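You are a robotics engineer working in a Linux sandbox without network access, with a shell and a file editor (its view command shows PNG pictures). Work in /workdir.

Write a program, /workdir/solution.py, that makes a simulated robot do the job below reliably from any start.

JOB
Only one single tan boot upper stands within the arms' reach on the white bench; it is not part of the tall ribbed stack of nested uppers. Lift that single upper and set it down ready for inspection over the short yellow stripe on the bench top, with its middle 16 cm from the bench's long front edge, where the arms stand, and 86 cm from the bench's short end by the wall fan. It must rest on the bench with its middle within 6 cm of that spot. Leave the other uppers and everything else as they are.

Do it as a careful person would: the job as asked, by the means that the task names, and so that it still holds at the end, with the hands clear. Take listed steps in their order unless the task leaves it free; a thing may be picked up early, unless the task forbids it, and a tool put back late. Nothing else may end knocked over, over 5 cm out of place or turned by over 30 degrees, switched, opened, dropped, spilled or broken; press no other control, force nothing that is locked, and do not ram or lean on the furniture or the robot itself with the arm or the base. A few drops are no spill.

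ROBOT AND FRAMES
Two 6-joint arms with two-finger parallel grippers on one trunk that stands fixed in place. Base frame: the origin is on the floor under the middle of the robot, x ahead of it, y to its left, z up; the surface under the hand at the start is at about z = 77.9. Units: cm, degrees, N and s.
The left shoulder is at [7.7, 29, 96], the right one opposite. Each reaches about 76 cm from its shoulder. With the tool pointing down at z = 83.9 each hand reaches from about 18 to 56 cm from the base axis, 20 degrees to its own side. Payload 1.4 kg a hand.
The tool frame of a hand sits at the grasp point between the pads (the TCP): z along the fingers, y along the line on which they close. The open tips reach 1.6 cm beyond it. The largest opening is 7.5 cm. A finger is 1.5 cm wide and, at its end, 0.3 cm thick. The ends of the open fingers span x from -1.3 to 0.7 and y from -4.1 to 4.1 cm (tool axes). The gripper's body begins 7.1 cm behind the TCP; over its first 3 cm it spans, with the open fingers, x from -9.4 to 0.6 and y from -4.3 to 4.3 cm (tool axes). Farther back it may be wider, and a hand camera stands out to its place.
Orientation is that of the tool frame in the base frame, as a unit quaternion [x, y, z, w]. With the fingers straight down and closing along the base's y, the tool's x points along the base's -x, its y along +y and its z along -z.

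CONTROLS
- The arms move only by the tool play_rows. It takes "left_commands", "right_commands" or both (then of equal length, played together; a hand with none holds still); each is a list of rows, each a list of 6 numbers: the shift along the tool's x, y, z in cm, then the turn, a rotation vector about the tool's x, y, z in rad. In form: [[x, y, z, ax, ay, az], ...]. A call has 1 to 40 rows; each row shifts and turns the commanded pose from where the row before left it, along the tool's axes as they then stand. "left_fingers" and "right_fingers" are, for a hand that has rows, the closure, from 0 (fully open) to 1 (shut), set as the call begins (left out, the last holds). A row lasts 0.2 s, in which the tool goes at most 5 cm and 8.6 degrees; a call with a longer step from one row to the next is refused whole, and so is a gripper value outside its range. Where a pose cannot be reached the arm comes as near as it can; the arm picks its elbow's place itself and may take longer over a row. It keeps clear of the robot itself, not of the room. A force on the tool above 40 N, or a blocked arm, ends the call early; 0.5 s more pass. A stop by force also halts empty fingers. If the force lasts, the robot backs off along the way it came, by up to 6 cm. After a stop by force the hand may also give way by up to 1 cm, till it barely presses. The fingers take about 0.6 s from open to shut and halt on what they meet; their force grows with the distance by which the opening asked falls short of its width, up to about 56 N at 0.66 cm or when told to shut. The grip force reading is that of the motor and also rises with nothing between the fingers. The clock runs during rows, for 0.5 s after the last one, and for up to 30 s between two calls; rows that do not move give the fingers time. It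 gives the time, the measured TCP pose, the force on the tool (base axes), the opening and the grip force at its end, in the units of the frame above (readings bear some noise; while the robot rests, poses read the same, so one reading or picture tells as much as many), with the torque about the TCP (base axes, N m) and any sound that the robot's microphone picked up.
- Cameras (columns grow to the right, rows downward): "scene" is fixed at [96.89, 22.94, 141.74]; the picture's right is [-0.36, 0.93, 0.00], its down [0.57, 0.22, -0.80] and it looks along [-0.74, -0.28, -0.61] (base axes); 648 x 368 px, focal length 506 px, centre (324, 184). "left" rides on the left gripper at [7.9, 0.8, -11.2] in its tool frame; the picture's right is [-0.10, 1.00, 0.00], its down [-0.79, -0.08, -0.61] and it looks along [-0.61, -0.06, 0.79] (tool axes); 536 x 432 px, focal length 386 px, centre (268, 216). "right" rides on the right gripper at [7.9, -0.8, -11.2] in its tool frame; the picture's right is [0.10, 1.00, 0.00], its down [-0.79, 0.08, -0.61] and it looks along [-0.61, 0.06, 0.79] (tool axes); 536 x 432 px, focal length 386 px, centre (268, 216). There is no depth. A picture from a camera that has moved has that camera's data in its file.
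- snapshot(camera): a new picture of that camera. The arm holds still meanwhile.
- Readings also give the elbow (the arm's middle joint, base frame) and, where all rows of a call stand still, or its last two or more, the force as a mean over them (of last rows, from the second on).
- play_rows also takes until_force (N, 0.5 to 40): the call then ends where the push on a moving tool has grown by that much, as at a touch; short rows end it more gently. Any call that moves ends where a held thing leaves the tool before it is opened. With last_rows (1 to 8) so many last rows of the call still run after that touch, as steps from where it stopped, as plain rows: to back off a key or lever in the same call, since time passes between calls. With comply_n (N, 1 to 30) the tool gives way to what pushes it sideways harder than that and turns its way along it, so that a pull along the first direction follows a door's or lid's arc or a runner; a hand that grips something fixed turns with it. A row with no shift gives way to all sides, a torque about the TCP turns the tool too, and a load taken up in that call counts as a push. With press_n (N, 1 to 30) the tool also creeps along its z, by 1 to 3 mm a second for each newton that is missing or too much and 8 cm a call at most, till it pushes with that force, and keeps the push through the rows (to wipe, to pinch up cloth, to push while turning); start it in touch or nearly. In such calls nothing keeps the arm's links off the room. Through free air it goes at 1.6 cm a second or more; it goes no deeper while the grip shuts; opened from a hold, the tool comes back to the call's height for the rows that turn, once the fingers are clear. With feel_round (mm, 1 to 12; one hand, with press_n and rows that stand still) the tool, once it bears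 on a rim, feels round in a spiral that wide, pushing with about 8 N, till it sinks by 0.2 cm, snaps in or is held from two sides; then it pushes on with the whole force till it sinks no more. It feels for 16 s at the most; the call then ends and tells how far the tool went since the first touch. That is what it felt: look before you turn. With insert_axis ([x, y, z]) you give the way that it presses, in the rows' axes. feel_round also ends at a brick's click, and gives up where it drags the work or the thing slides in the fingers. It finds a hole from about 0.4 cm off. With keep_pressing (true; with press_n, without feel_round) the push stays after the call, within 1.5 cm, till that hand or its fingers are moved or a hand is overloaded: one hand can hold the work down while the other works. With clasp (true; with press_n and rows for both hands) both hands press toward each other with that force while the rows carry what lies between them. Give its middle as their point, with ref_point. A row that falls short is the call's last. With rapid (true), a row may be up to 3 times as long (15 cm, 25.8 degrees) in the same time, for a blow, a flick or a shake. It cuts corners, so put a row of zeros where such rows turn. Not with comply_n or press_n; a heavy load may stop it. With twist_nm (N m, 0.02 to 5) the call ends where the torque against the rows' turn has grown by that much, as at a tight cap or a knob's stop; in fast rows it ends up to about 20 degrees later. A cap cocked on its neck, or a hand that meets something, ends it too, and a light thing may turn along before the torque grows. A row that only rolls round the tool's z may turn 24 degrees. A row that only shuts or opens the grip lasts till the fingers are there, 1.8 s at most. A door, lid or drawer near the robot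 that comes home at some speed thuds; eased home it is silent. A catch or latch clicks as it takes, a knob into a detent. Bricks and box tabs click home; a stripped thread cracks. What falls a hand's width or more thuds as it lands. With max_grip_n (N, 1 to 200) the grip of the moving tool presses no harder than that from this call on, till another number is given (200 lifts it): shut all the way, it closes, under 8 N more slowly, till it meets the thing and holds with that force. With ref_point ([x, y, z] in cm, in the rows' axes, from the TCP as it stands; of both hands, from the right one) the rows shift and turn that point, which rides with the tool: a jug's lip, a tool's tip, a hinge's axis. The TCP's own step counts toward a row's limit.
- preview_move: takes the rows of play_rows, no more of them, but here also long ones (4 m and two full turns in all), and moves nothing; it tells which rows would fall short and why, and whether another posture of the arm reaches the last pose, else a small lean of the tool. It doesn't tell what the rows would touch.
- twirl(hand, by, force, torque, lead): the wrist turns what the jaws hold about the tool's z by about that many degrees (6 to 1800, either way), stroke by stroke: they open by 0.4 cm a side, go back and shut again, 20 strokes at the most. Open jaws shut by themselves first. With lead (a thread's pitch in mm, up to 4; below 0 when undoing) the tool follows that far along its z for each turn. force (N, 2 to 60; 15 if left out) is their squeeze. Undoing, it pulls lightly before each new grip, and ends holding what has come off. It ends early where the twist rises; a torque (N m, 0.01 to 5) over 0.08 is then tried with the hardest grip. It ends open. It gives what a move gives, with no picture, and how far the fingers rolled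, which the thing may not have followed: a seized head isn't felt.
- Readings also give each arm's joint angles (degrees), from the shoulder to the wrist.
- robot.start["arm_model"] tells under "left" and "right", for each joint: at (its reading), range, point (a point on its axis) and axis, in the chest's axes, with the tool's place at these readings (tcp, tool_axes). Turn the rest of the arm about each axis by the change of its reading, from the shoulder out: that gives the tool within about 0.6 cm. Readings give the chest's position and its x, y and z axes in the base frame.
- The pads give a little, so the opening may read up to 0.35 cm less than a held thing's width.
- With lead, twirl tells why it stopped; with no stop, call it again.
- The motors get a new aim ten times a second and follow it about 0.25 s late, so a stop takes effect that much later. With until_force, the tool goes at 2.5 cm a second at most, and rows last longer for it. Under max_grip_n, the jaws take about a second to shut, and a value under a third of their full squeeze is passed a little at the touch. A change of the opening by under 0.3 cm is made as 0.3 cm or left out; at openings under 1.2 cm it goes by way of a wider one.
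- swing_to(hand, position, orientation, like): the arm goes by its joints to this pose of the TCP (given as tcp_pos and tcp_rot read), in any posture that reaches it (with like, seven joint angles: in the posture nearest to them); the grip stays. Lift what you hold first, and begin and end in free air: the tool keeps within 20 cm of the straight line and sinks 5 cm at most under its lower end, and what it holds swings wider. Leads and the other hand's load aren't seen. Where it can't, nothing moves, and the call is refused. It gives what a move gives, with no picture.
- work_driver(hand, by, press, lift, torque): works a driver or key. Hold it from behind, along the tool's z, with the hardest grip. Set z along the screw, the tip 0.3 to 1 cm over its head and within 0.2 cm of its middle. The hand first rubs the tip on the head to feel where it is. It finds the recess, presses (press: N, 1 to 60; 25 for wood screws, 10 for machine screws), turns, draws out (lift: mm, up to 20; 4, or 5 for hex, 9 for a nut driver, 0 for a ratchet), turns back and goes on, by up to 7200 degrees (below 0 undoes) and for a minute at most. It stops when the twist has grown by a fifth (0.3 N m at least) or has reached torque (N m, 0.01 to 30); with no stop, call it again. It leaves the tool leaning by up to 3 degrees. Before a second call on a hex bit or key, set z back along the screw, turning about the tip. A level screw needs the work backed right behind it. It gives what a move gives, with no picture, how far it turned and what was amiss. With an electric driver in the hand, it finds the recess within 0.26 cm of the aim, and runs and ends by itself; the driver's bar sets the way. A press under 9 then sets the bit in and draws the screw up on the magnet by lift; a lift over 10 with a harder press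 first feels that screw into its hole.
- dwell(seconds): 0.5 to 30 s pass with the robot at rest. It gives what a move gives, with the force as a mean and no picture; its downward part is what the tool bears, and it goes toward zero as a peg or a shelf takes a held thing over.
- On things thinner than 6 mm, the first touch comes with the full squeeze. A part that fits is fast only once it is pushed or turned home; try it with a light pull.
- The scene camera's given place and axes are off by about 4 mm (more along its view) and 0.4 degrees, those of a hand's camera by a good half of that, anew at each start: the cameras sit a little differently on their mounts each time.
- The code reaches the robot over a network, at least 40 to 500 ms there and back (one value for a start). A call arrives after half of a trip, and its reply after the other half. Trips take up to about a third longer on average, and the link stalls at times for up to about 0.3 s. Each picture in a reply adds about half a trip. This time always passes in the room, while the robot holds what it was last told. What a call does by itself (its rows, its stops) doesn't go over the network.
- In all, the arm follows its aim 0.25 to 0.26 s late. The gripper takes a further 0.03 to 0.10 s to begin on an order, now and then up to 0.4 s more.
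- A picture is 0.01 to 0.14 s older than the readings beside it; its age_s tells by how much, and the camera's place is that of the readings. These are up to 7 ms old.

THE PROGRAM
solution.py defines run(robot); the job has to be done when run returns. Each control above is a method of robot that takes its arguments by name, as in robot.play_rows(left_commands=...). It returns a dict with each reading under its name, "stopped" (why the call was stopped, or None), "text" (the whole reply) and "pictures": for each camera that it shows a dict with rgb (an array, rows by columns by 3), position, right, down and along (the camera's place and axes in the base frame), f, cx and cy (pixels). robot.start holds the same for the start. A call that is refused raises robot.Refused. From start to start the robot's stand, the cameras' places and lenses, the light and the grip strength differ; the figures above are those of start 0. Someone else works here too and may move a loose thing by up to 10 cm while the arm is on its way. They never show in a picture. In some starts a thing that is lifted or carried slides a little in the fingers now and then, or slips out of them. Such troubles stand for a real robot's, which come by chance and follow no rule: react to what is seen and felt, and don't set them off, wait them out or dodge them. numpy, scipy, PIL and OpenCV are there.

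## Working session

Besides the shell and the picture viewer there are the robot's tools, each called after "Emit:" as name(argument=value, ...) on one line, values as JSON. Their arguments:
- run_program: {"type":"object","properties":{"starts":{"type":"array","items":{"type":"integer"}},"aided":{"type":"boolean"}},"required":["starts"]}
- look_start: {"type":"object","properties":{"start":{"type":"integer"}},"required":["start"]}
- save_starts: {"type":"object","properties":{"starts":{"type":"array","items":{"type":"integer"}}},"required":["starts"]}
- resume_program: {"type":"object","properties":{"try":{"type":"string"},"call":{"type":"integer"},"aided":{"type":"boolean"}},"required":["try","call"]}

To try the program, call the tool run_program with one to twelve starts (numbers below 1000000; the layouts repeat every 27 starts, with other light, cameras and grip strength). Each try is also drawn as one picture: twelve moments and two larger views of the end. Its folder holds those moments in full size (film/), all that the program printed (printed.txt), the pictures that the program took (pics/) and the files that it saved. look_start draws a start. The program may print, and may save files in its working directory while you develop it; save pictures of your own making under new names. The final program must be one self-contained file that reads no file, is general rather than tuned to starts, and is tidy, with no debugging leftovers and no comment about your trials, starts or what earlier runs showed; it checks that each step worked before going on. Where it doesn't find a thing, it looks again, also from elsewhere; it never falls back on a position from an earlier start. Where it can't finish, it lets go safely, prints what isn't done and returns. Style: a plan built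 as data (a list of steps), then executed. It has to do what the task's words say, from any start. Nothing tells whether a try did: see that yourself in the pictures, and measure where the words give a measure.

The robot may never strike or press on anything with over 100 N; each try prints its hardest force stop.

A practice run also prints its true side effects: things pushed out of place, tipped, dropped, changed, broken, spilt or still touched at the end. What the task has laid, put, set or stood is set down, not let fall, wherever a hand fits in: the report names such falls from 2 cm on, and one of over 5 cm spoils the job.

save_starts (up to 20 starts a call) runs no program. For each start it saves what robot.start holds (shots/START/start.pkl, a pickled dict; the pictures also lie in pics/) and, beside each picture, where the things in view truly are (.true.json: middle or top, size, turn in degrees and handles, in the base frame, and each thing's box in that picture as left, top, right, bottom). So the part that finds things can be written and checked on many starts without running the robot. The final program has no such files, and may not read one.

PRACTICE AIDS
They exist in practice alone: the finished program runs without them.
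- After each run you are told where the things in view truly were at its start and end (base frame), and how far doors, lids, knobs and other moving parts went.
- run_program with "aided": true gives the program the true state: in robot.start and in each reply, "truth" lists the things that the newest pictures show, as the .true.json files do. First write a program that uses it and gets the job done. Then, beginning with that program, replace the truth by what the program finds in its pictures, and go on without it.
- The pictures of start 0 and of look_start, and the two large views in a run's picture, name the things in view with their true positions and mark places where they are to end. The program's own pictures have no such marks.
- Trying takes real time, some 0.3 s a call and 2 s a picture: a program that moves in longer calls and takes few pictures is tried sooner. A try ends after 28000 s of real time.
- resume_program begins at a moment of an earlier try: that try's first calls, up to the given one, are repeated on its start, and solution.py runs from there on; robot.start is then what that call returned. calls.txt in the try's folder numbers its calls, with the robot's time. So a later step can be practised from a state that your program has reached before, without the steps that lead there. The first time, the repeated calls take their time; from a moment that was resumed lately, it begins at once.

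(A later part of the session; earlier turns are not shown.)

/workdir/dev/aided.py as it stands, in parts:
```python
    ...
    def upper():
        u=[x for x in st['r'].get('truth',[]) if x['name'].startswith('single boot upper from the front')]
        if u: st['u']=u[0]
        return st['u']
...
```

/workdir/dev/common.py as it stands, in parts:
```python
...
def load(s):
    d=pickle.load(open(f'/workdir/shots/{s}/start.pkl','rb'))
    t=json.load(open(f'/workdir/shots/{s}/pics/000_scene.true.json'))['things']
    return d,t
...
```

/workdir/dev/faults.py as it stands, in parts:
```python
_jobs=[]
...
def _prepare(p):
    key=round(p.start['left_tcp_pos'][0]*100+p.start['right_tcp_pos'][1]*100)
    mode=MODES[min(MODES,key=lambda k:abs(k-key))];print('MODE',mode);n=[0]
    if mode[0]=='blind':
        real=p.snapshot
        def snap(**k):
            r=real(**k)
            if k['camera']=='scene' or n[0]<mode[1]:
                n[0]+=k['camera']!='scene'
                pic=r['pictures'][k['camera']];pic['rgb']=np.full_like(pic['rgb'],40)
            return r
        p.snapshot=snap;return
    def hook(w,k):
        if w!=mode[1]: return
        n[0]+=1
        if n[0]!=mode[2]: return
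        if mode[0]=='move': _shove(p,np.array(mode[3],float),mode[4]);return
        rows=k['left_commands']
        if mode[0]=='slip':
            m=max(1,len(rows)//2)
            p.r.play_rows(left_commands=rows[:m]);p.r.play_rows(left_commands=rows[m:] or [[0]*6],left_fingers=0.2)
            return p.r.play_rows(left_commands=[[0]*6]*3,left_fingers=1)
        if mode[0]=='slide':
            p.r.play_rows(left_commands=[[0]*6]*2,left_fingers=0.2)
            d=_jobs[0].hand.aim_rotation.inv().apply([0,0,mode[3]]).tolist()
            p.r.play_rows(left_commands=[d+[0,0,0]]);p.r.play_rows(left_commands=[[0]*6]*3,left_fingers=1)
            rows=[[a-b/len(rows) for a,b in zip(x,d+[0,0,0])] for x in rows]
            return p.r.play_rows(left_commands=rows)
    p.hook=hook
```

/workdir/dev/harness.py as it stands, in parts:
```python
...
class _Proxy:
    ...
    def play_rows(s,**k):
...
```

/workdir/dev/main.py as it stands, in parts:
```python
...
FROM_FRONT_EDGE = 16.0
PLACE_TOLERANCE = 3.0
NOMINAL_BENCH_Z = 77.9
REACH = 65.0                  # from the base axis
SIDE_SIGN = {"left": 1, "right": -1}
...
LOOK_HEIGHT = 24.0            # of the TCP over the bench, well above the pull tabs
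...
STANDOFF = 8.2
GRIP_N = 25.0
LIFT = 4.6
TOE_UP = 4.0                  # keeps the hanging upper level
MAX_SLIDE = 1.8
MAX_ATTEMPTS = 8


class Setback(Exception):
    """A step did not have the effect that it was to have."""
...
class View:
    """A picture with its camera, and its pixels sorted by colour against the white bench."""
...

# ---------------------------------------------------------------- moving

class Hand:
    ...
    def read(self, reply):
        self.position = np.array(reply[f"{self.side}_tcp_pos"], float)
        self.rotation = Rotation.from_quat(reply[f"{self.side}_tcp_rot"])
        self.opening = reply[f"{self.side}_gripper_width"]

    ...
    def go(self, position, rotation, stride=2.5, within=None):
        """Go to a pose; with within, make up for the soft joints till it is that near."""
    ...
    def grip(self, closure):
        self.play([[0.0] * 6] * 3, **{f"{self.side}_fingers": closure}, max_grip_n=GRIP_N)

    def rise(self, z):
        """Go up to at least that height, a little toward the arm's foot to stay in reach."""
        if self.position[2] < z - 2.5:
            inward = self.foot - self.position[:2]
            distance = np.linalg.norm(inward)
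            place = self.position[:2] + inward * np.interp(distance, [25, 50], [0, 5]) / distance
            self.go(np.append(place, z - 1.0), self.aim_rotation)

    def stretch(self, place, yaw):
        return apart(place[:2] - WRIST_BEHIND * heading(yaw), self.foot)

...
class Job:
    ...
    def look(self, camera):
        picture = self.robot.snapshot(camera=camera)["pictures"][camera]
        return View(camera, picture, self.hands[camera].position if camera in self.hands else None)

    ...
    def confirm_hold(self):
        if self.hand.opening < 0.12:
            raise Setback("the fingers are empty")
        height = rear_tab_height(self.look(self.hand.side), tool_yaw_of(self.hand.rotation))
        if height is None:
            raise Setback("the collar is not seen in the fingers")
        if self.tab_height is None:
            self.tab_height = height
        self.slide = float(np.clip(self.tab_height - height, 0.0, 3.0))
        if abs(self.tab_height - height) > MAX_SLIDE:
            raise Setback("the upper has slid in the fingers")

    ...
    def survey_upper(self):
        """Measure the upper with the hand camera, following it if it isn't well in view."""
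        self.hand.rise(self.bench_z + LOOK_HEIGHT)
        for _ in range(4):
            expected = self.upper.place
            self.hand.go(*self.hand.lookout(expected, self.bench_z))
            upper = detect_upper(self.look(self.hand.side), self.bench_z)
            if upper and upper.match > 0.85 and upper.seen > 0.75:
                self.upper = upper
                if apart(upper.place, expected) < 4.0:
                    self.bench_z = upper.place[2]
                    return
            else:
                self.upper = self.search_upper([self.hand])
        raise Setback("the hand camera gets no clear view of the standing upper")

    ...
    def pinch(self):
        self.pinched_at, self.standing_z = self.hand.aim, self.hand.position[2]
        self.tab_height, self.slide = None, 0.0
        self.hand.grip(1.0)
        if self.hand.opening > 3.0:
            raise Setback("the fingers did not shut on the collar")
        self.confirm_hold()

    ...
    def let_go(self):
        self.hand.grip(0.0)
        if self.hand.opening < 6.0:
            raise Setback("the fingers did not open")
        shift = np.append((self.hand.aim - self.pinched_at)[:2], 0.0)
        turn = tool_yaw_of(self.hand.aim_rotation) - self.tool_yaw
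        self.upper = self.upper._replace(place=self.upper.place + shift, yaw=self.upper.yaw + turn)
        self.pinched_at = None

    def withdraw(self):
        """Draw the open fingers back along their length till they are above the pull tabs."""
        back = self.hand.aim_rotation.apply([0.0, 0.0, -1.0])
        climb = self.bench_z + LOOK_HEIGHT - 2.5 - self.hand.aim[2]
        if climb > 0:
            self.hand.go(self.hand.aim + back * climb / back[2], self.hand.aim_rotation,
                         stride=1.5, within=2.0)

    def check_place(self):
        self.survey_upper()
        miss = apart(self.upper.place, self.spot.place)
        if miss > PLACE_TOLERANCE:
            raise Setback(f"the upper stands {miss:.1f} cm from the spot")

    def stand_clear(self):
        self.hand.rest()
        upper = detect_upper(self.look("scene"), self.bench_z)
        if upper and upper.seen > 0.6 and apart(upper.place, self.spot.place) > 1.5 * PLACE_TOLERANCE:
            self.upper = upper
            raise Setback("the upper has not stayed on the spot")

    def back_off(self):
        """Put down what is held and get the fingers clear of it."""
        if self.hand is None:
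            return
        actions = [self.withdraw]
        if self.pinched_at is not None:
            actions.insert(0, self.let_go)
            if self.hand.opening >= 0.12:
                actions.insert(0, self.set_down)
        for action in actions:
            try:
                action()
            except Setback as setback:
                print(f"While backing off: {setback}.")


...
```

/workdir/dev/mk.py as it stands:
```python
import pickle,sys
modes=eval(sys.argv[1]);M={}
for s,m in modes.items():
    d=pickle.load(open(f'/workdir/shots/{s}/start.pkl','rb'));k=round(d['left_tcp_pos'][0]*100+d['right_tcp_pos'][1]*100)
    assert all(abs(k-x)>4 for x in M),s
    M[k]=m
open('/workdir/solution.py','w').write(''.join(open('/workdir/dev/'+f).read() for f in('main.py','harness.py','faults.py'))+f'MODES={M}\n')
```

```bash
cd /workdir && for f in runs/00[7-9]*/notes.txt runs/010*/notes.txt; do echo -n "$(basename $(dirname $f)) "; grep -E '^(pinch|lift|carry|set_down|let_go|back_off)' $f | head -22 | sed -E 's/^(.)[a-z_]* [a-z]* [0-9.]* \[[^]]*\] ([-0-9.]*) .*/\1\2/' | tr '\n' ' '; echo; done
cd dev; cat > iou.py <<'E'
import sys,glob,pickle,numpy as np,cv2
import main as M
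def V(r):
    side=[k for k in r['pictures'] if k!='scene'][0]
    return M.View(side,r['pictures'][side],np.array(r[side+'_tcp_pos']))
def iou(a,b):
    a=a.tan[:300,130:410];b=b.tan[:300,130:410];return round((a&b).sum()/(a|b).sum(),2)
o=[]
for f in sorted(glob.glob('../runs/009*/log.pkl')+glob.glob('../runs/010*/log.pkl')):
    L=pickle.load(open(f,'rb'))
    for (w0,r0),(w,r) in zip(L,L[1:]):
        if w=='straddle':o.append(iou(V(r0),V(r)))
print(sorted(map(float,o)))
L=[r for w,r in pickle.load(open('../runs/010_start9/log.pkl','rb')) if w=='survey_upper' and 'left' in r['pictures']][1:6]
print([iou(V(a),V(b)) for a,b in zip(L,L[1:])])
L=[r for w,r in pickle.load(open('../runs/010_start9/log.pkl','rb')) if 'left' in r['pictures']]
cv2.imwrite('m.png',cv2.resize(np.hstack([L[i]['pictures']['left']['rgb'] for i in (2,3,7,8,9)]),None,fx=.6,fy=.6)[...,::-1])
E
python3 iou.py
```

```text
007_start12 p0.51 l0.51 c0.51 c0.51 c0.51 s0.51 s0.51 s0.51 l7.49 
007_start16 p0.56 l0.52 c0.52 c0.52 c0.52 s0.52 s0.48 s0.48 s0.48 l7.52 
007_start22 p0.57 l0.54 c0.54 c0.54 c0.54 s0.54 s0.54 s0.54 l7.44 
007_start38 p0.59 l0.47 c0.47 c0.47 c0.47 s0.47 s0.47 s0.47 s0.47 l7.47 
007_start4 p0.69 l0.52 c0.52 c0.52 c0.52 s0.52 s0.52 s0.52 s0.52 l7.5 
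007_start5 p0.59 l0.55 c0.55 c0.55 c0.55 s0.55 s0.55 s0.55 s0.55 l7.5 
008_start16 p0.56 l0.48 c0.48 c0.48 c0.48 s0.52 l7.52 
008_start38 p0.68 l0.62 c0.62 c0.62 c0.62 s0.62 l7.5 
008_start4 p0.59 l0.53 c0.53 c0.53 c0.53 s0.52 l7.5 
008_start5 p0.6 l0.57 c0.57 c0.57 c0.57 s0.57 l7.5 
009_start0 p0.62 l0.51 c0.51 b7.43 b7.43 p0.53 l0.51 c0.51 s0.51 l7.5 
009_start1 p0.62 l0.5 c0.5 c0.5 b7.45 b7.45 b7.45 b7.45 b7.45 b7.45 b7.45 b7.45 b7.45 
009_start10 p0.61 l0.58 c0.58 c0.58 c0.58 s0.58 l7.51 
009_start11 b7.5 p0.51 l0.46 c0.46 c0.46 s0.45 l7.5 
009_start12 p0.54 l0.51 c0.51 c0.51 c0.51 c0.51 s0.51 l7.46 
009_start2 p0.54 c0.38 c0.38 c0.38 s0.38 l7.51 
009_start3 p0.82 b0.15 b7.46 b7.46 p0.63 l0.48 c0.48 c0.48 c0.48 s0.48 l7.5 
009_start6 b7.46 p0.53 l0.49 c0.49 c0.49 c0.49 c0.49 s0.49 l7.49 
009_start7 b7.5 p0.55 l0.42 c0.42 c0.42 c0.42 s0.44 l7.5 
009_start9 b7.49 p0.54 l0.45 c0.42 c0.42 c0.42 s0.45 l7.49 
010_start1 p0.56 l0.53 c0.53 c0.53 b7.45 b7.45 p0.62 l0.5 c0.5 s0.48 l7.48 
010_start13 p0.53 l0.48 c0.48 c0.48 b7.48 b7.48 p0.44 l0.48 c0.46 s0.46 l7.5 
010_start14 p0.49 b7.5 b7.5 p0.42 l0.44 c0.44 c0.44 c0.44 s0.44 l7.5 
010_start15 b7.5 p0.48 l0.44 c0.42 c0.42 c0.42 s0.42 l7.5 
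010_start16 p0.6 l0.52 c0.52 c0.52 b0.32 b7.44 b7.48 p0.48 l0.48 c0.48 s0.48 l7.52 
010_start17 b7.48 p0.62 l0.57 c0.57 c0.53 s0.52 l7.5 
010_start18 p0.54 l0.48 c0.48 c0.48 c0.48 c0.48 s0.45 l7.49 
010_start19 p0.59 l0.56 c0.56 b0.25 b7.5 b7.5 p0.53 l0.47 c0.47 s0.47 l7.44 
010_start2 p0.51 c0.46 c0.46 c0.46 s0.43 l7.48 
010_start9 p0.54 l0.48 c0.45 c0.45 b0.16 b6.69 b6.88 b7.46 b7.46 b7.46 b7.46 b7.46 
[0.03, 0.14, 0.29, 0.31, 0.33, 0.33, 0.35, 0.36, 0.37, 0.38, 0.38, 0.38, 0.38, 0.38, 0.39, 0.4, 0.4, 0.4, 0.4, 0.4, 0.4, 0.41, 0.41, 0.41, 0.42, 0.42, 0.44, 0.45, 0.45, 0.48]
[np.float64(0.97), np.float64(0.98), np.float64(0.75), np.float64(0.98)]
```

View /workdir/dev/m.png

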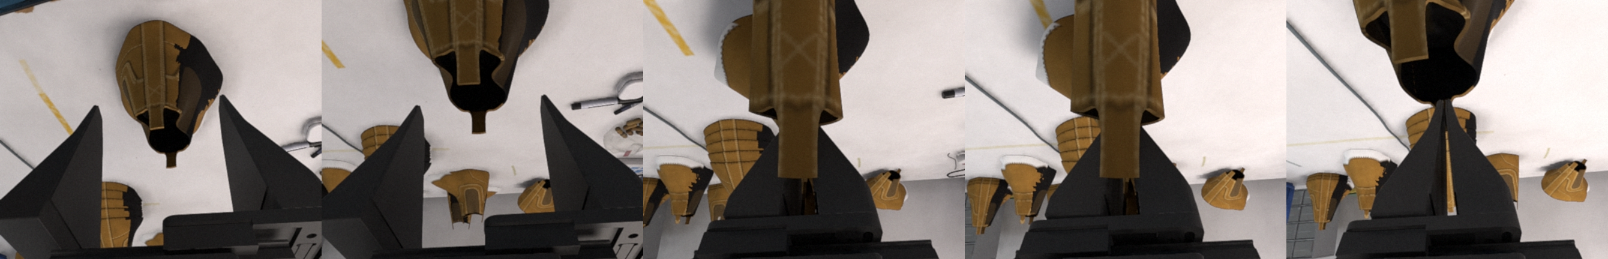

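```bash
cd /workdir/dev && python3 - <<'E'
s=open('main.py').read()
def rep(a,b):
    global s
    assert s.count(a)==1,(s.count(a),a)
    s=s.replace(a,b)
rep('''PLACE_TOLERANCE = 3.0
NOMINAL_BENCH_Z = 77.9
''','''PLACE_TOLERANCE = 2.5
NOMINAL_BENCH_Z = 77.9
BENCH_Z_RANGE = (NOMINAL_BENCH_Z - 2.5, NOMINAL_BENCH_Z + 2.5)
''')
rep('''self.bench_z = upper.place[2]
''','''self.bench_z = np.clip(upper.place[2], *BENCH_Z_RANGE)
''')
rep('''> 1.5 * PLACE_TOLERANCE:''','''> PLACE_TOLERANCE + 2.0:''')
rep('''GRIP_N = 25.0
''','''GRIP_N = 25.0
OPEN, AJAR, SHUT = 0.0, 0.78, 1.0         # closures; ajar, the fingers fit inside the collar
EMPTY_WIDTH = 0.12
BOTH_WALLS_WIDTH = 0.3        # a narrower pinch has only a rim or a pull tab
OPEN_WIDTH = 7.2
''')
rep('''# ---------------------------------------------------------------- moving
''','''def rides_along(before, after):
    """Whether the leather between the fingers has kept its place in the hand's picture."""
    first, second = (view.tan[:300, 130:410] for view in (before, after))
    return np.sum(first & second) > 0.8 * max(np.sum(first | second), 6000)


# ---------------------------------------------------------------- moving
''')
rep('''        if self.hand.opening < 0.12:
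            raise Setback("the fingers are empty")''','''        if self.hand.opening < EMPTY_WIDTH:
            raise Setback("the fingers are empty")''')
rep('self.hand.grip(1.0)','self.hand.grip(SHUT)')
rep('''        self.hand.grip(0.0)
        if self.hand.opening < 6.0:
            raise Setback("the fingers did not open")
''','''        """Open the fingers, but only ajar if they may be inside the collar and spread it."""
        if self.hand.opening >= BOTH_WALLS_WIDTH:
            self.hand.grip(OPEN)
        if self.hand.opening < OPEN_WIDTH:
            self.hand.grip(AJAR)
        if self.hand.opening < 1.0:
            raise Setback("the fingers did not open")
''')
a=s.index('    def withdraw(self):');b=s.index('    def check_place')
s=s[:a]+'''    def withdraw(self):
        """Draw the fingers back along their length till they are above the pull tabs."""
        hand = self.hand
        start, rotation = hand.aim, hand.aim_rotation
        back = rotation.apply([0.0, 0.0, -1.0])
        climb = max(self.bench_z + LOOK_HEIGHT - 2.5 - start[2], 0.0)
        for _ in range(3):
            before = self.look(hand.side)
            hand.go(start + back * climb / back[2], rotation, stride=1.5, within=2.0)
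            if climb < 3.0 or not rides_along(before, self.look(hand.side)):
                return
            hand.go(start, rotation, stride=1.0)
            hand.grip(AJAR if hand.opening > 4.0 else OPEN)
        raise Setback("the upper clings to the fingers")

'''+s[b:]
rep('''            if self.hand.opening >= 0.12:
''','''            if self.hand.opening >= BOTH_WALLS_WIDTH:
''')
rep('''    def rise(self, z):
        """Go up to at least that height, a little toward the arm's foot to stay in reach."""
''','''    def rise(self, z):
        """Go up to that height, a little toward the arm's foot to stay in reach, and open."""
''')
rep('''            self.go(np.append(place, z - 1.0), self.aim_rotation)
''','''            self.go(np.append(place, z - 1.0), self.aim_rotation)
        if self.opening < OPEN_WIDTH:
            self.grip(OPEN)
''')
open('main.py','w').write(s)

f=open('faults.py').read()
f=f.replace('''        if mode[0]=='slide':''','''        if mode[0]=='inside':
            h=_jobs[0].hand
            p.r.play_rows(left_commands=[[0]*6]*3,left_fingers=0)
            p.r.play_rows(left_commands=[[0,0,-1,0,0,0]]*6)
            p.r.play_rows(left_commands=[[0]*6]*3,left_fingers=1)
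            p.r.play_rows(left_commands=[[0,0,1,0,0,0]]*6)
            return None
        if mode[0]=='slide':''')
open('faults.py','w').write(f)
E
cd .. && python3 dev/mk.py "{9:('slip','carry',3),16:('slip','carry',3),20:('slip','carry',3),21:('slip','carry',1),24:('inside','let_go',1),25:('inside','let_go',1),26:('move','straddle',1,(0,3),0),27:('move','straddle',1,(1,-4),10),28:('move','pinch',1,(0,-3.5),0),29:('move','line_up',1,(2,9),45),30:('slide','lift',1,2.2),31:('move','line_up',1,(6,-7),60)}"
```

```text
Traceback (most recent call last):
  File "/workdir/dev/mk.py", line 5, in <module>
    assert all(abs(k-x)>4 for x in M),s
           ~~~^^^^^^^^^^^^^^^^^^^^^^^
AssertionError: 26
```

Emit:
run_program(starts=[9,16,20,21,24,25,26,27,28,29,30,31], aided=true)

```text
start 9: the program ran to its end; ended at 171 s after 165 calls; force stops 0; side effects: upper front is still touched; picture: runs/011_start9/film.png
truly, at the start (base frame, cm): single boot upper from the front edge middle [44.7, 20.6, 84.9]; front bench area top [43.1, -8.1, 78.3], turned -95.0 degrees; leather offcut middle [38.7, -39.5, 78.3], turned -105.0 degrees; tie cord middle [63.0, -19.3, 77.6]
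truly, at the end (base frame, cm): single boot upper from the front edge middle [23.1, 18.7, 81.5]; front bench area top [43.1, -8.1, 78.3], turned -95.0 degrees; leather offcut middle [33.4, -40.9, 78.3], turned -105.0 degrees; leather offcut middle [38.7, -39.5, 78.3], turned -105.0 degrees
truly, parts that move: earbud case lid turns from 0 (shut) to 105 (open) degrees: -0 at the start, -0 to -0 on the way, -0 at the end
MODE ('slip', 'carry', 3)
Could not carry it over the spot: the collar is not seen in the fingers.
Could not measure the upper: the hand camera gets no clear view of the standing upper.
Could not line up over the collar: the upper is not where it was seen.
Could not measure the upper: the hand camera gets no clear view of the standing upper.
Could not measure the upper: the hand camera gets no clear view of the standing upper.
Could not measure the upper: the hand camera gets no clear view of the standing upper.
Could not measure the upper: the hand camera gets no clear view of the standing upper.
Could not measure the upper: the hand camera gets no clear view of the standing upper.
Giving up. Not done: measure the upper, find the spot, line up over the collar, straddle the collar, pinch the collar, lift the upper, carry it over the spot, set it down, let go, withdraw the fingers, check its place, stand clear.
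TRUE miss [-20.5  20.8   3.2]

start 16: the program ran to its end; ended at 68 s after 51 calls; force stops 0; side effects: none; picture: runs/011_start16/film.png
truly, at the start (base frame, cm): single boot upper from the front edge middle [42.3, 15.1, 85.5]; front bench area top [41.8, -13.6, 78.8], turned -93.0 degrees; leather offcut middle [38.6, -45.1, 78.9], turned -103.0 degrees; leather offcut middle [33.3, -46.7, 78.9], turned -103.0 degrees; tie cord middle [62.2, -24.0, 78.2]
truly, at the end (base frame, cm): single boot upper from the front edge middle [40.1, -5.7, 85.5]; front bench area top [41.8, -13.6, 78.8], turned -93.0 degrees; leather offcut middle [33.3, -46.7, 78.9], turned -103.0 degrees; leather offcut middle [38.6, -45.1, 78.9], turned -103.0 degrees
truly, parts that move: earbud case lid turns from 0 (shut) to 105 (open) degrees: -0 at the start, -0 to -0 on the way, -0 at the end
MODE ('slip', 'carry', 3)
Could not carry it over the spot: the upper has slid in the fingers.
Done: the upper stands 0.5 cm from the spot.
TRUE miss [-2.   1.9  6.7]

start 20: the program ran to its end; ended at 86 s after 48 calls; force stops 0; side effects: none; picture: runs/011_start20/film.png
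truly, at the start (base frame, cm): single boot upper from the front edge middle [41.9, 17.2, 85.0]; front bench area top [40.5, -11.4, 78.4], turned -95.0 degrees; leather offcut middle [36.2, -42.9, 78.5], turned -105.0 degrees; leather offcut middle [30.9, -44.3, 78.5], turned -105.0 degrees; tie cord middle [60.5, -22.5, 77.7]
truly, at the end (base frame, cm): single boot upper from the front edge middle [41.6, -3.8, 85.0]; front bench area top [40.5, -11.4, 78.4], turned -95.0 degrees; leather offcut middle [30.9, -44.3, 78.5], turned -105.0 degrees; leather offcut middle [36.2, -42.9, 78.5], turned -105.0 degrees; mobile phone middle [53.2, 49.6, 78.9], turned -79.0 degrees; tie cord middle [60.5, -22.5, 77.7]
truly, parts that move: earbud case lid turns from 0 (shut) to 105 (open) degrees: -0 at the start, -0 to -0 on the way, -0 at the end
MODE ('slip', 'carry', 3)
Could not carry it over the spot: the fingers are empty.
Done: the upper stands 0.8 cm from the spot.
TRUE miss [0.6 1.6 6.6]

start 21: the program ran to its end; ended at 63 s after 35 calls; force stops 0; side effects: none; picture: runs/011_start21/film.png
truly, at the start (base frame, cm): single boot upper from the front edge middle [42.1, 19.6, 84.3]; front bench area top [42.4, -9.1, 77.7], turned -92.0 degrees; leather offcut middle [34.9, -42.5, 77.7], turned -102.0 degrees; leather offcut middle [40.1, -40.8, 77.7], turned -102.0 degrees; tie cord middle [63.0, -19.0, 77.0]
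truly, at the end (base frame, cm): single boot upper from the front edge middle [42.0, -2.2, 84.3]; front bench area top [42.4, -9.1, 77.7], turned -92.0 degrees; leather offcut middle [34.9, -42.5, 77.7], turned -102.0 degrees; leather offcut middle [40.1, -40.8, 77.7], turned -102.0 degrees; mobile phone middle [51.2, 52.6, 78.1], turned -76.0 degrees
truly, parts that move: earbud case lid turns from 0 (shut) to 105 (open) degrees: -0 at the start, -0 to -0 on the way, -0 at the end
MODE ('slide', 'lift', 1, 1.3)
Done: the upper stands 0.4 cm from the spot.
TRUE miss [-0.6  0.9  6.6]

start 24: the program ran to its end; ended at 50 s after 35 calls; force stops 0; side effects: none; picture: runs/011_start24/film.png
truly, at the start (base frame, cm): single boot upper from the front edge middle [38.2, 24.4, 85.0]; front bench area top [41.5, -3.6, 78.4], turned -86.0 degrees; leather offcut middle [37.4, -37.6, 78.4], turned -96.0 degrees; leather offcut middle [42.4, -35.3, 78.4], turned -96.0 degrees; tie cord middle [63.0, -11.3, 77.7]
truly, at the end (base frame, cm): single boot upper from the front edge middle [41.5, 3.2, 85.0]; front bench area top [41.5, -3.6, 78.4], turned -86.0 degrees; leather offcut middle [37.4, -37.6, 78.4], turned -96.0 degrees; leather offcut middle [42.4, -35.3, 78.4], turned -96.0 degrees; mobile phone middle [44.0, 58.7, 78.8], turned -70.0 degrees; earbud case lid middle [54.9, 53.4, 80.1], turned to -0.0 degrees (shut 0.0, open 105.0); earbud case middle [54.9, 53.3, 79.0], turned -86.0 degrees
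truly, parts that move: earbud case lid turns from 0 (shut) to 105 (open) degrees: -0 at the start, -0 to -0 on the way, -0 at the end
MODE ('slide', 'lift', 1, 1.3)
Done: the upper stands 0.8 cm from the spot.
TRUE miss [0.4 0.8 6.6]

start 25: the program ran to its end; ended at 49 s after 34 calls; force stops 0; side effects: none; picture: runs/011_start25/film.png
truly, at the start (base frame, cm): single boot upper from the front edge middle [40.6, 21.7, 84.1]; front bench area top [41.1, -7.0, 77.4], turned -91.0 degrees; leather offcut middle [39.1, -38.6, 77.5], turned -101.0 degrees; leather offcut middle [33.9, -40.4, 77.5], turned -101.0 degrees; tie cord middle [61.9, -16.7, 76.8]
truly, at the end (base frame, cm): single boot upper from the front edge middle [40.8, 0.8, 84.1]; front bench area top [41.1, -7.0, 77.4], turned -91.0 degrees; leather offcut middle [33.9, -40.4, 77.5], turned -101.0 degrees; leather offcut middle [39.1, -38.6, 77.5], turned -101.0 degrees
truly, parts that move: earbud case lid turns from 0 (shut) to 105 (open) degrees: -0 at the start, -0 to -0 on the way, -0 at the end
MODE ('slide', 'lift', 1, 1.3)
Done: the upper stands 0.8 cm from the spot.
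TRUE miss [-0.4  1.8  6.7]

start 26: the program ran to its end; ended at 54 s after 35 calls; force stops 0; side effects: none; picture: runs/011_start26/film.png
truly, at the start (base frame, cm): single boot upper from the front edge middle [38.7, 22.0, 85.4]; front bench area top [38.8, -6.7, 78.8], turned -92.0 degrees; leather offcut middle [36.3, -38.3, 78.8], turned -102.0 degrees; leather offcut middle [31.1, -40.0, 78.8], turned -102.0 degrees; tie cord middle [59.4, -16.7, 78.1]
truly, at the end (base frame, cm): single boot upper from the front edge middle [40.3, -0.4, 85.4]; front bench area top [38.8, -6.7, 78.8], turned -92.0 degrees; leather offcut middle [31.1, -40.0, 78.8], turned -102.0 degrees; leather offcut middle [36.3, -38.3, 78.8], turned -102.0 degrees; mobile phone middle [48.2, 54.9, 79.2], turned -76.0 degrees
truly, parts that move: earbud case lid turns from 0 (shut) to 105 (open) degrees: -0 at the start, -0 to -0 on the way, -0 at the end
MODE ('slide', 'lift', 1, 1.3)
Done: the upper stands 1.6 cm from the spot.
TRUE miss [1.3 0.3 6.6]

start 27: the program ran to its end; ended at 93 s after 57 calls; force stops 0; side effects: none; picture: runs/011_start27/film.png
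truly, at the start (base frame, cm): single boot upper from the front edge middle [42.6, 24.8, 85.2]; front bench area top [44.1, -3.9, 78.5], turned -89.0 degrees; leather offcut middle [37.9, -37.6, 78.6], turned -99.0 degrees; leather offcut middle [43.1, -35.6, 78.6], turned -99.0 degrees; tie cord middle [65.1, -12.9, 77.9]
truly, at the end (base frame, cm): single boot upper from the front edge middle [44.7, 4.3, 85.2]; front bench area top [44.1, -3.9, 78.5], turned -89.0 degrees; leather offcut middle [37.9, -37.6, 78.6], turned -99.0 degrees; leather offcut middle [43.1, -35.6, 78.6], turned -99.0 degrees; mobile phone middle [50.5, 58.1, 79.0], turned -73.0 degrees
truly, parts that move: earbud case lid turns from 0 (shut) to 105 (open) degrees: -0 at the start, -0 to -0 on the way, -0 at the end
MODE ('move', 'line_up', 1, (9, 3), 20)
Could not line up over the collar: the upper is not where it was seen.
Done: the upper stands 0.5 cm from the spot.
TRUE miss [0.7 2.2 6.7]

start 28: the program ran to its end; ended at 77 s after 58 calls; force stops 0; side effects: none; picture: runs/011_start28/film.png
truly, at the start (base frame, cm): single boot upper from the front edge middle [37.5, 17.5, 85.3]; front bench area top [39.2, -11.2, 78.7], turned -89.0 degrees; leather offcut middle [33.4, -44.9, 78.7], turned -99.0 degrees; leather offcut middle [38.5, -42.9, 78.7], turned -99.0 degrees
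truly, at the end (base frame, cm): single boot upper from the front edge middle [40.9, -3.2, 85.3]; front bench area top [39.2, -11.2, 78.7], turned -89.0 degrees; leather offcut middle [33.4, -44.9, 78.7], turned -99.0 degrees; leather offcut middle [38.5, -42.9, 78.7], turned -99.0 degrees
truly, parts that move: earbud case lid turns from 0 (shut) to 105 (open) degrees: -0 at the start, -0 to -0 on the way, -0 at the end
MODE ('move', 'line_up', 1, (9, 3), 20)
Could not line up over the collar: the upper is not where it was seen.
Done: the upper stands 0.4 cm from the spot.
TRUE miss [1.8 2.  6.6]

start 29: the program ran to its end; ended at 80 s after 48 calls; force stops 0; side effects: none; picture: runs/011_start29/film.png
truly, at the start (base frame, cm): single boot upper from the front edge middle [37.9, 23.0, 85.1]; front bench area top [39.1, -5.6, 78.4], turned -90.0 degrees; leather offcut middle [37.9, -37.3, 78.5], turned -100.0 degrees; leather offcut middle [32.7, -39.2, 78.5], turned -100.0 degrees; tie cord middle [60.1, -14.8, 77.7]
truly, at the end (base frame, cm): single boot upper from the front edge middle [38.9, 0.7, 85.1]; front bench area top [39.1, -5.6, 78.4], turned -90.0 degrees; leather offcut middle [32.7, -39.2, 78.5], turned -100.0 degrees; leather offcut middle [37.9, -37.3, 78.5], turned -100.0 degrees; mobile phone middle [46.0, 56.3, 78.9], turned -74.0 degrees; earbud case lid middle [56.5, 50.3, 80.2], turned to -0.0 degrees (shut 0.0, open 105.0); earbud case middle [56.5, 50.3, 79.1], turned -90.0 degrees
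truly, parts that move: earbud case lid turns from 0 (shut) to 105 (open) degrees: -0 at the start, -0 to -0 on the way, -0 at the end
MODE ('slip', 'lift', 1)
Could not lift the upper: the upper has slid in the fingers.
Done: the upper stands 1.2 cm from the spot.
TRUE miss [-0.2  0.3  6.7]

start 30: the program ran to its end; ended at 85 s after 56 calls; force stops 0; side effects: none; picture: runs/011_start30/film.png
truly, at the start (base frame, cm): single boot upper from the front edge middle [44.7, 23.2, 84.1]; front bench area top [44.1, -5.5, 77.4], turned -94.0 degrees; leather offcut middle [35.5, -38.6, 77.5], turned -104.0 degrees; leather offcut middle [40.7, -37.0, 77.5], turned -104.0 degrees
truly, at the end (base frame, cm): single boot upper from the front edge middle [43.8, -0.1, 84.1]; front bench area top [44.1, -5.5, 77.4], turned -94.0 degrees; leather offcut middle [35.5, -38.6, 77.5], turned -104.0 degrees; leather offcut middle [40.7, -37.0, 77.5], turned -104.0 degrees
truly, parts that move: earbud case lid turns from 0 (shut) to 105 (open) degrees: -0 at the start, -0 to -0 on the way, -0 at the end
MODE ('move', 'line_up', 1, (9, 3), 20)
Could not line up over the collar: the upper is not where it was seen.
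Done: the upper stands 0.4 cm from the spot.
TRUE miss [-0.7 -0.6  6.7]

start 31: the program ran to its end; ended at 88 s after 54 calls; force stops 0; side effects: none; picture: runs/011_start31/film.png
truly, at the start (base frame, cm): single boot upper from the front edge middle [38.8, 20.9, 84.8]; front bench area top [42.3, -7.6, 78.1], turned -85.0 degrees; leather offcut middle [38.5, -41.6, 78.2], turned -95.0 degrees; leather offcut middle [43.5, -39.3, 78.2], turned -95.0 degrees; tie cord middle [63.9, -15.1, 77.5]
truly, at the end (base frame, cm): single boot upper from the front edge middle [42.6, 0.4, 84.8]; front bench area top [42.3, -7.6, 78.1], turned -85.0 degrees; leather offcut middle [38.5, -41.6, 78.2], turned -95.0 degrees; leather offcut middle [43.5, -39.3, 78.2], turned -95.0 degrees; mobile phone middle [44.3, 54.7, 78.6], turned -69.0 degrees
truly, parts that move: earbud case lid turns from 0 (shut) to 105 (open) degrees: -0 at the start, -0 to -0 on the way, -0 at the end
MODE ('move', 'survey_upper', 1, (-7, 7), 0)
Done: the upper stands 0.5 cm from the spot.
TRUE miss [0.8 2.  6.7]
```

```bash
cd /workdir && cat > dev/mk.py <<'E'
import pickle,sys
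modes=eval(sys.argv[1]);M={}
for s,m in modes.items():
    d=pickle.load(open(f'/workdir/shots/{s}/start.pkl','rb'))
    M[tuple(float(x) for x in [*d['left_tcp_pos'],*d['right_tcp_pos'],*d['pictures']['scene']['position']])]=m
assert len(M)==len(modes)
open('/workdir/solution.py','w').write(''.join(open('/workdir/dev/'+f).read() for f in('main.py','harness.py','faults.py'))+f'MODES={M}\n')
print('built',len(M))
E
python3 - <<'E'
f=open('/workdir/dev/faults.py').read()
f=f.replace("key=round(p.start['left_tcp_pos'][0]*100+p.start['right_tcp_pos'][1]*100)","key=np.array([*p.start['left_tcp_pos'],*p.start['right_tcp_pos'],*p.start['pictures']['scene']['position']])")
f=f.replace("abs(k-key))]","np.abs(k-key).sum())]")
open('/workdir/dev/faults.py','w').write(f)
E
python3 dev/mk.py "{9:('slip','carry',3),16:('slip','carry',3),20:('slip','carry',3),21:('slip','carry',1),24:('inside','let_go',1),25:('inside','let_go',1),26:('move','straddle',1,(0,3),0),27:('move','straddle',1,(1,-4),10),28:('move','pinch',1,(0,-3.5),0),29:('move','line_up',1,(2,9),45),30:('slide','lift',1,2.2),31:('move','line_up',1,(6,-7),60)}" && grep -c rides_along solution.py && grep -c "'inside'" solution.py && python3 -m py_compile solution.py && echo ok
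```

```text
built 12
2
2
ok
```

Emit:
run_program(starts=[9,16,20,21,24,25,26,27,28,29,30,31], aided=true)

```text
start 9: the program ran to its end; ended at 79 s after 56 calls; force stops 0; side effects: none; picture: runs/012_start9/film.png
truly, at the start (base frame, cm): single boot upper from the front edge middle [44.7, 20.6, 84.9]; front bench area top [43.1, -8.1, 78.3], turned -95.0 degrees; leather offcut middle [38.7, -39.5, 78.3], turned -105.0 degrees; tie cord middle [63.0, -19.3, 77.6]
truly, at the end (base frame, cm): single boot upper from the front edge middle [43.9, -0.3, 84.9]; front bench area top [43.1, -8.1, 78.3], turned -95.0 degrees; leather offcut middle [33.4, -40.9, 78.3], turned -105.0 degrees; leather offcut middle [38.7, -39.5, 78.3], turned -105.0 degrees; mobile phone middle [56.1, 52.9, 78.7], turned -79.0 degrees
truly, parts that move: earbud case lid turns from 0 (shut) to 105 (open) degrees: -0 at the start, -0 to -0 on the way, -0 at the end
MODE ('slip', 'carry', 3)
Could not carry it over the spot: the collar is not seen in the fingers.
Done: the upper stands 0.4 cm from the spot.
TRUE miss [0.3 1.8 6.6]

start 16: the program ran to its end; ended at 70 s after 57 calls; force stops 0; side effects: none; picture: runs/012_start16/film.png
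truly, at the start (base frame, cm): single boot upper from the front edge middle [42.3, 15.1, 85.5]; front bench area top [41.8, -13.6, 78.8], turned -93.0 degrees; leather offcut middle [38.6, -45.1, 78.9], turned -103.0 degrees; leather offcut middle [33.3, -46.7, 78.9], turned -103.0 degrees; tie cord middle [62.2, -24.0, 78.2]
truly, at the end (base frame, cm): single boot upper from the front edge middle [39.8, -5.7, 85.5]; front bench area top [41.8, -13.6, 78.8], turned -93.0 degrees; leather offcut middle [33.3, -46.7, 78.9], turned -103.0 degrees; leather offcut middle [38.6, -45.1, 78.9], turned -103.0 degrees
truly, parts that move: earbud case lid turns from 0 (shut) to 105 (open) degrees: -0 at the start, -0 to -0 on the way, -0 at the end
MODE ('slip', 'carry', 3)
Could not carry it over the spot: the upper has slid in the fingers.
Done: the upper stands 0.7 cm from the spot.
TRUE miss [-2.3  1.9  6.7]

start 20: the program ran to its end; ended at 90 s after 53 calls; force stops 0; side effects: none; picture: runs/012_start20/film.png
truly, at the start (base frame, cm): single boot upper from the front edge middle [41.9, 17.2, 85.0]; front bench area top [40.5, -11.4, 78.4], turned -95.0 degrees; leather offcut middle [36.2, -42.9, 78.5], turned -105.0 degrees; leather offcut middle [30.9, -44.3, 78.5], turned -105.0 degrees; tie cord middle [60.5, -22.5, 77.7]
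truly, at the end (base frame, cm): single boot upper from the front edge middle [41.2, -3.9, 85.0]; front bench area top [40.5, -11.4, 78.4], turned -95.0 degrees; leather offcut middle [30.9, -44.3, 78.5], turned -105.0 degrees; leather offcut middle [36.2, -42.9, 78.5], turned -105.0 degrees; mobile phone middle [53.2, 49.6, 78.9], turned -79.0 degrees; tie cord middle [60.5, -22.5, 77.7]
truly, parts that move: earbud case lid turns from 0 (shut) to 105 (open) degrees: -0 at the start, -0 to -0 on the way, -0 at the end
MODE ('slip', 'carry', 3)
Could not carry it over the spot: the fingers are empty.
Done: the upper stands 0.5 cm from the spot.
TRUE miss [0.2 1.5 6.6]

start 21: the program ran to its end; ended at 92 s after 53 calls; force stops 0; side effects: none; picture: runs/012_start21/film.png
truly, at the start (base frame, cm): single boot upper from the front edge middle [42.1, 19.6, 84.3]; front bench area top [42.4, -9.1, 77.7], turned -92.0 degrees; leather offcut middle [34.9, -42.5, 77.7], turned -102.0 degrees; leather offcut middle [40.1, -40.8, 77.7], turned -102.0 degrees; tie cord middle [63.0, -19.0, 77.0]
truly, at the end (base frame, cm): single boot upper from the front edge middle [42.0, -1.7, 84.3]; front bench area top [42.4, -9.1, 77.7], turned -92.0 degrees; leather offcut middle [34.9, -42.5, 77.7], turned -102.0 degrees; leather offcut middle [40.1, -40.8, 77.7], turned -102.0 degrees; mobile phone middle [51.2, 52.6, 78.1], turned -76.0 degrees
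truly, parts that move: earbud case lid turns from 0 (shut) to 105 (open) degrees: -0 at the start, -0 to -0 on the way, -0 at the end
MODE ('slip', 'carry', 1)
Could not carry it over the spot: the upper has slid in the fingers.
Done: the upper stands 0.7 cm from the spot.
TRUE miss [-0.6  1.4  6.6]

start 24: the program ran to its end; ended at 57 s after 40 calls; force stops 0; side effects: none; picture: runs/012_start24/film.png
truly, at the start (base frame, cm): single boot upper from the front edge middle [38.2, 24.4, 85.0]; front bench area top [41.5, -3.6, 78.4], turned -86.0 degrees; leather offcut middle [37.4, -37.6, 78.4], turned -96.0 degrees; leather offcut middle [42.4, -35.3, 78.4], turned -96.0 degrees; tie cord middle [63.0, -11.3, 77.7]
truly, at the end (base frame, cm): single boot upper from the front edge middle [41.4, 3.3, 85.0]; front bench area top [41.5, -3.6, 78.4], turned -86.0 degrees; leather offcut middle [37.4, -37.6, 78.4], turned -96.0 degrees; leather offcut middle [42.4, -35.3, 78.4], turned -96.0 degrees; mobile phone middle [44.0, 58.7, 78.8], turned -70.0 degrees; earbud case lid middle [54.9, 53.4, 80.1], turned to -0.0 degrees (shut 0.0, open 105.0); earbud case middle [54.9, 53.3, 79.0], turned -86.0 degrees
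truly, parts that move: earbud case lid turns from 0 (shut) to 105 (open) degrees: -0 at the start, -0 to -0 on the way, -0 at the end
MODE ('inside', 'let_go', 1)
Done: the upper stands 0.7 cm from the spot.
TRUE miss [0.3 0.9 6.6]

start 25: the program ran to its end; ended at 85 s after 60 calls; force stops 0; side effects: none; picture: runs/012_start25/film.png
truly, at the start (base frame, cm): single boot upper from the front edge middle [40.6, 21.7, 84.1]; front bench area top [41.1, -7.0, 77.4], turned -91.0 degrees; leather offcut middle [39.1, -38.6, 77.5], turned -101.0 degrees; leather offcut middle [33.9, -40.4, 77.5], turned -101.0 degrees; tie cord middle [61.9, -16.7, 76.8]
truly, at the end (base frame, cm): single boot upper from the front edge middle [41.3, 0.2, 84.1]; front bench area top [41.1, -7.0, 77.4], turned -91.0 degrees; leather offcut middle [33.9, -40.4, 77.5], turned -101.0 degrees; leather offcut middle [39.1, -38.6, 77.5], turned -101.0 degrees
truly, parts that move: earbud case lid turns from 0 (shut) to 105 (open) degrees: -0 at the start, -0 to -0 on the way, -0 at the end
MODE ('inside', 'let_go', 1)
Could not check its place: the upper stands 2.9 cm from the spot.
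Done: the upper stands 0.5 cm from the spot.
TRUE miss [0.1 1.2 6.7]

start 26: the program ran to its end; ended at 85 s after 67 calls; force stops 0; side effects: none; picture: runs/012_start26/film.png
truly, at the start (base frame, cm): single boot upper from the front edge middle [38.7, 22.0, 85.4]; front bench area top [38.8, -6.7, 78.8], turned -92.0 degrees; leather offcut middle [36.3, -38.3, 78.8], turned -102.0 degrees; leather offcut middle [31.1, -40.0, 78.8], turned -102.0 degrees; tie cord middle [59.4, -16.7, 78.1]
truly, at the end (base frame, cm): single boot upper from the front edge middle [39.9, -0.1, 85.4]; front bench area top [38.8, -6.7, 78.8], turned -92.0 degrees; leather offcut middle [31.1, -40.0, 78.8], turned -102.0 degrees; leather offcut middle [36.3, -38.3, 78.8], turned -102.0 degrees; mobile phone middle [48.2, 54.9, 79.2], turned -76.0 degrees
truly, parts that move: earbud case lid turns from 0 (shut) to 105 (open) degrees: -0 at the start, -0 to -0 on the way, -0 at the end
MODE ('move', 'straddle', 1, (0, 3), 0)
Could not straddle the collar: the upper is not where it was seen.
Done: the upper stands 1.5 cm from the spot.
TRUE miss [0.9 0.6 6.6]

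start 27: the program ran to its end; ended at 97 s after 65 calls; force stops 0; side effects: none; picture: runs/012_start27/film.png
truly, at the start (base frame, cm): single boot upper from the front edge middle [42.6, 24.8, 85.2]; front bench area top [44.1, -3.9, 78.5], turned -89.0 degrees; leather offcut middle [37.9, -37.6, 78.6], turned -99.0 degrees; leather offcut middle [43.1, -35.6, 78.6], turned -99.0 degrees; tie cord middle [65.1, -12.9, 77.9]
truly, at the end (base frame, cm): single boot upper from the front edge middle [44.6, 3.9, 85.2]; front bench area top [44.1, -3.9, 78.5], turned -89.0 degrees; leather offcut middle [37.9, -37.6, 78.6], turned -99.0 degrees; leather offcut middle [43.1, -35.6, 78.6], turned -99.0 degrees; mobile phone middle [50.5, 58.1, 79.0], turned -73.0 degrees
truly, parts that move: earbud case lid turns from 0 (shut) to 105 (open) degrees: -0 at the start, -0 to -0 on the way, -0 at the end
MODE ('move', 'straddle', 1, (1, -4), 10)
Could not straddle the collar: the upper is not where it was seen.
Done: the upper stands 0.2 cm from the spot.
TRUE miss [0.6 1.8 6.7]

start 28: the program ran to its end; ended at 157 s after 118 calls; force stops 0; side effects: none; picture: runs/012_start28/film.png
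truly, at the start (base frame, cm): single boot upper from the front edge middle [37.5, 17.5, 85.3]; front bench area top [39.2, -11.2, 78.7], turned -89.0 degrees; leather offcut middle [33.4, -44.9, 78.7], turned -99.0 degrees; leather offcut middle [38.5, -42.9, 78.7], turned -99.0 degrees
truly, at the end (base frame, cm): single boot upper from the front edge middle [40.7, -3.4, 85.3]; front bench area top [39.2, -11.2, 78.7], turned -89.0 degrees; leather offcut middle [33.4, -44.9, 78.7], turned -99.0 degrees; leather offcut middle [38.5, -42.9, 78.7], turned -99.0 degrees
truly, parts that move: earbud case lid turns from 0 (shut) to 105 (open) degrees: -0 at the start, -0 to -0 on the way, -0 at the end
MODE ('move', 'pinch', 1, (0, -3.5), 0)
Could not check its place: the upper stands 2.6 cm from the spot.
Could not lift the upper: the upper has slid in the fingers.
Could not lift the upper: the upper has slid in the fingers.
Done: the upper stands 0.4 cm from the spot.
TRUE miss [1.6 1.8 6.6]

start 29: the program ran to its end; ended at 100 s after 65 calls; force stops 0; side effects: none; picture: runs/012_start29/film.png
truly, at the start (base frame, cm): single boot upper from the front edge middle [37.9, 23.0, 85.1]; front bench area top [39.1, -5.6, 78.4], turned -90.0 degrees; leather offcut middle [37.9, -37.3, 78.5], turned -100.0 degrees; leather offcut middle [32.7, -39.2, 78.5], turned -100.0 degrees; tie cord middle [60.1, -14.8, 77.7]
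truly, at the end (base frame, cm): single boot upper from the front edge middle [37.3, 0.7, 85.1]; front bench area top [39.1, -5.6, 78.4], turned -90.0 degrees; leather offcut middle [32.7, -39.2, 78.5], turned -100.0 degrees; leather offcut middle [37.9, -37.3, 78.5], turned -100.0 degrees; mobile phone middle [46.0, 56.3, 78.9], turned -74.0 degrees; earbud case lid middle [56.5, 50.3, 80.2], turned to -0.0 degrees (shut 0.0, open 105.0); earbud case middle [56.5, 50.3, 79.1], turned -90.0 degrees
truly, parts that move: earbud case lid turns from 0 (shut) to 105 (open) degrees: -0 at the start, -0 to -0 on the way, -0 at the end
MODE ('move', 'line_up', 1, (2, 9), 45)
Could not line up over the collar: the upper is not where it was seen.
Done: the upper stands 0.6 cm from the spot.
TRUE miss [-1.8  0.3  6.7]

start 30: the program ran to its end; ended at 52 s after 36 calls; force stops 0; side effects: none; picture: runs/012_start30/film.png
truly, at the start (base frame, cm): single boot upper from the front edge middle [44.7, 23.2, 84.1]; front bench area top [44.1, -5.5, 77.4], turned -94.0 degrees; leather offcut middle [35.5, -38.6, 77.5], turned -104.0 degrees; leather offcut middle [40.7, -37.0, 77.5], turned -104.0 degrees
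truly, at the end (base frame, cm): single boot upper from the front edge middle [44.7, -0.6, 84.1]; front bench area top [44.1, -5.5, 77.4], turned -94.0 degrees; leather offcut middle [35.5, -38.6, 77.5], turned -104.0 degrees; leather offcut middle [40.7, -37.0, 77.5], turned -104.0 degrees
truly, parts that move: earbud case lid turns from 0 (shut) to 105 (open) degrees: -0 at the start, -0 to -0 on the way, -0 at the end
MODE ('slide', 'lift', 1, 2.2)
Done: the upper stands 1.8 cm from the spot.
TRUE miss [ 0.2 -1.1  6.7]

start 31: the program ran to its end; ended at 203 s after 140 calls; force stops 0; side effects: none; picture: runs/012_start31/film.png
truly, at the start (base frame, cm): single boot upper from the front edge middle [38.8, 20.9, 84.8]; front bench area top [42.3, -7.6, 78.1], turned -85.0 degrees; leather offcut middle [38.5, -41.6, 78.2], turned -95.0 degrees; leather offcut middle [43.5, -39.3, 78.2], turned -95.0 degrees; tie cord middle [63.9, -15.1, 77.5]
truly, at the end (base frame, cm): single boot upper from the front edge middle [40.9, 0.5, 84.8]; front bench area top [42.3, -7.6, 78.1], turned -85.0 degrees; leather offcut middle [38.5, -41.6, 78.2], turned -95.0 degrees; leather offcut middle [43.5, -39.3, 78.2], turned -95.0 degrees; mobile phone middle [44.3, 54.7, 78.6], turned -69.0 degrees
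truly, parts that move: earbud case lid turns from 0 (shut) to 105 (open) degrees: -0 at the start, -0 to -0 on the way, -0 at the end
MODE ('move', 'line_up', 1, (6, -7), 60)
Could not line up over the collar: the upper is not where it was seen.
Could not line up over the collar: the collar is out of this hand's reach.
Could not lift the upper: the hand did not get to where it was sent.
Could not carry it over the spot: the hand did not get to where it was sent.
While backing off: the hand did not get to where it was sent.
Could not measure the upper: the hand camera gets no clear view of the standing upper.
Done: the upper stands 1.5 cm from the spot.
TRUE miss [-0.9  2.1  6.7]
```

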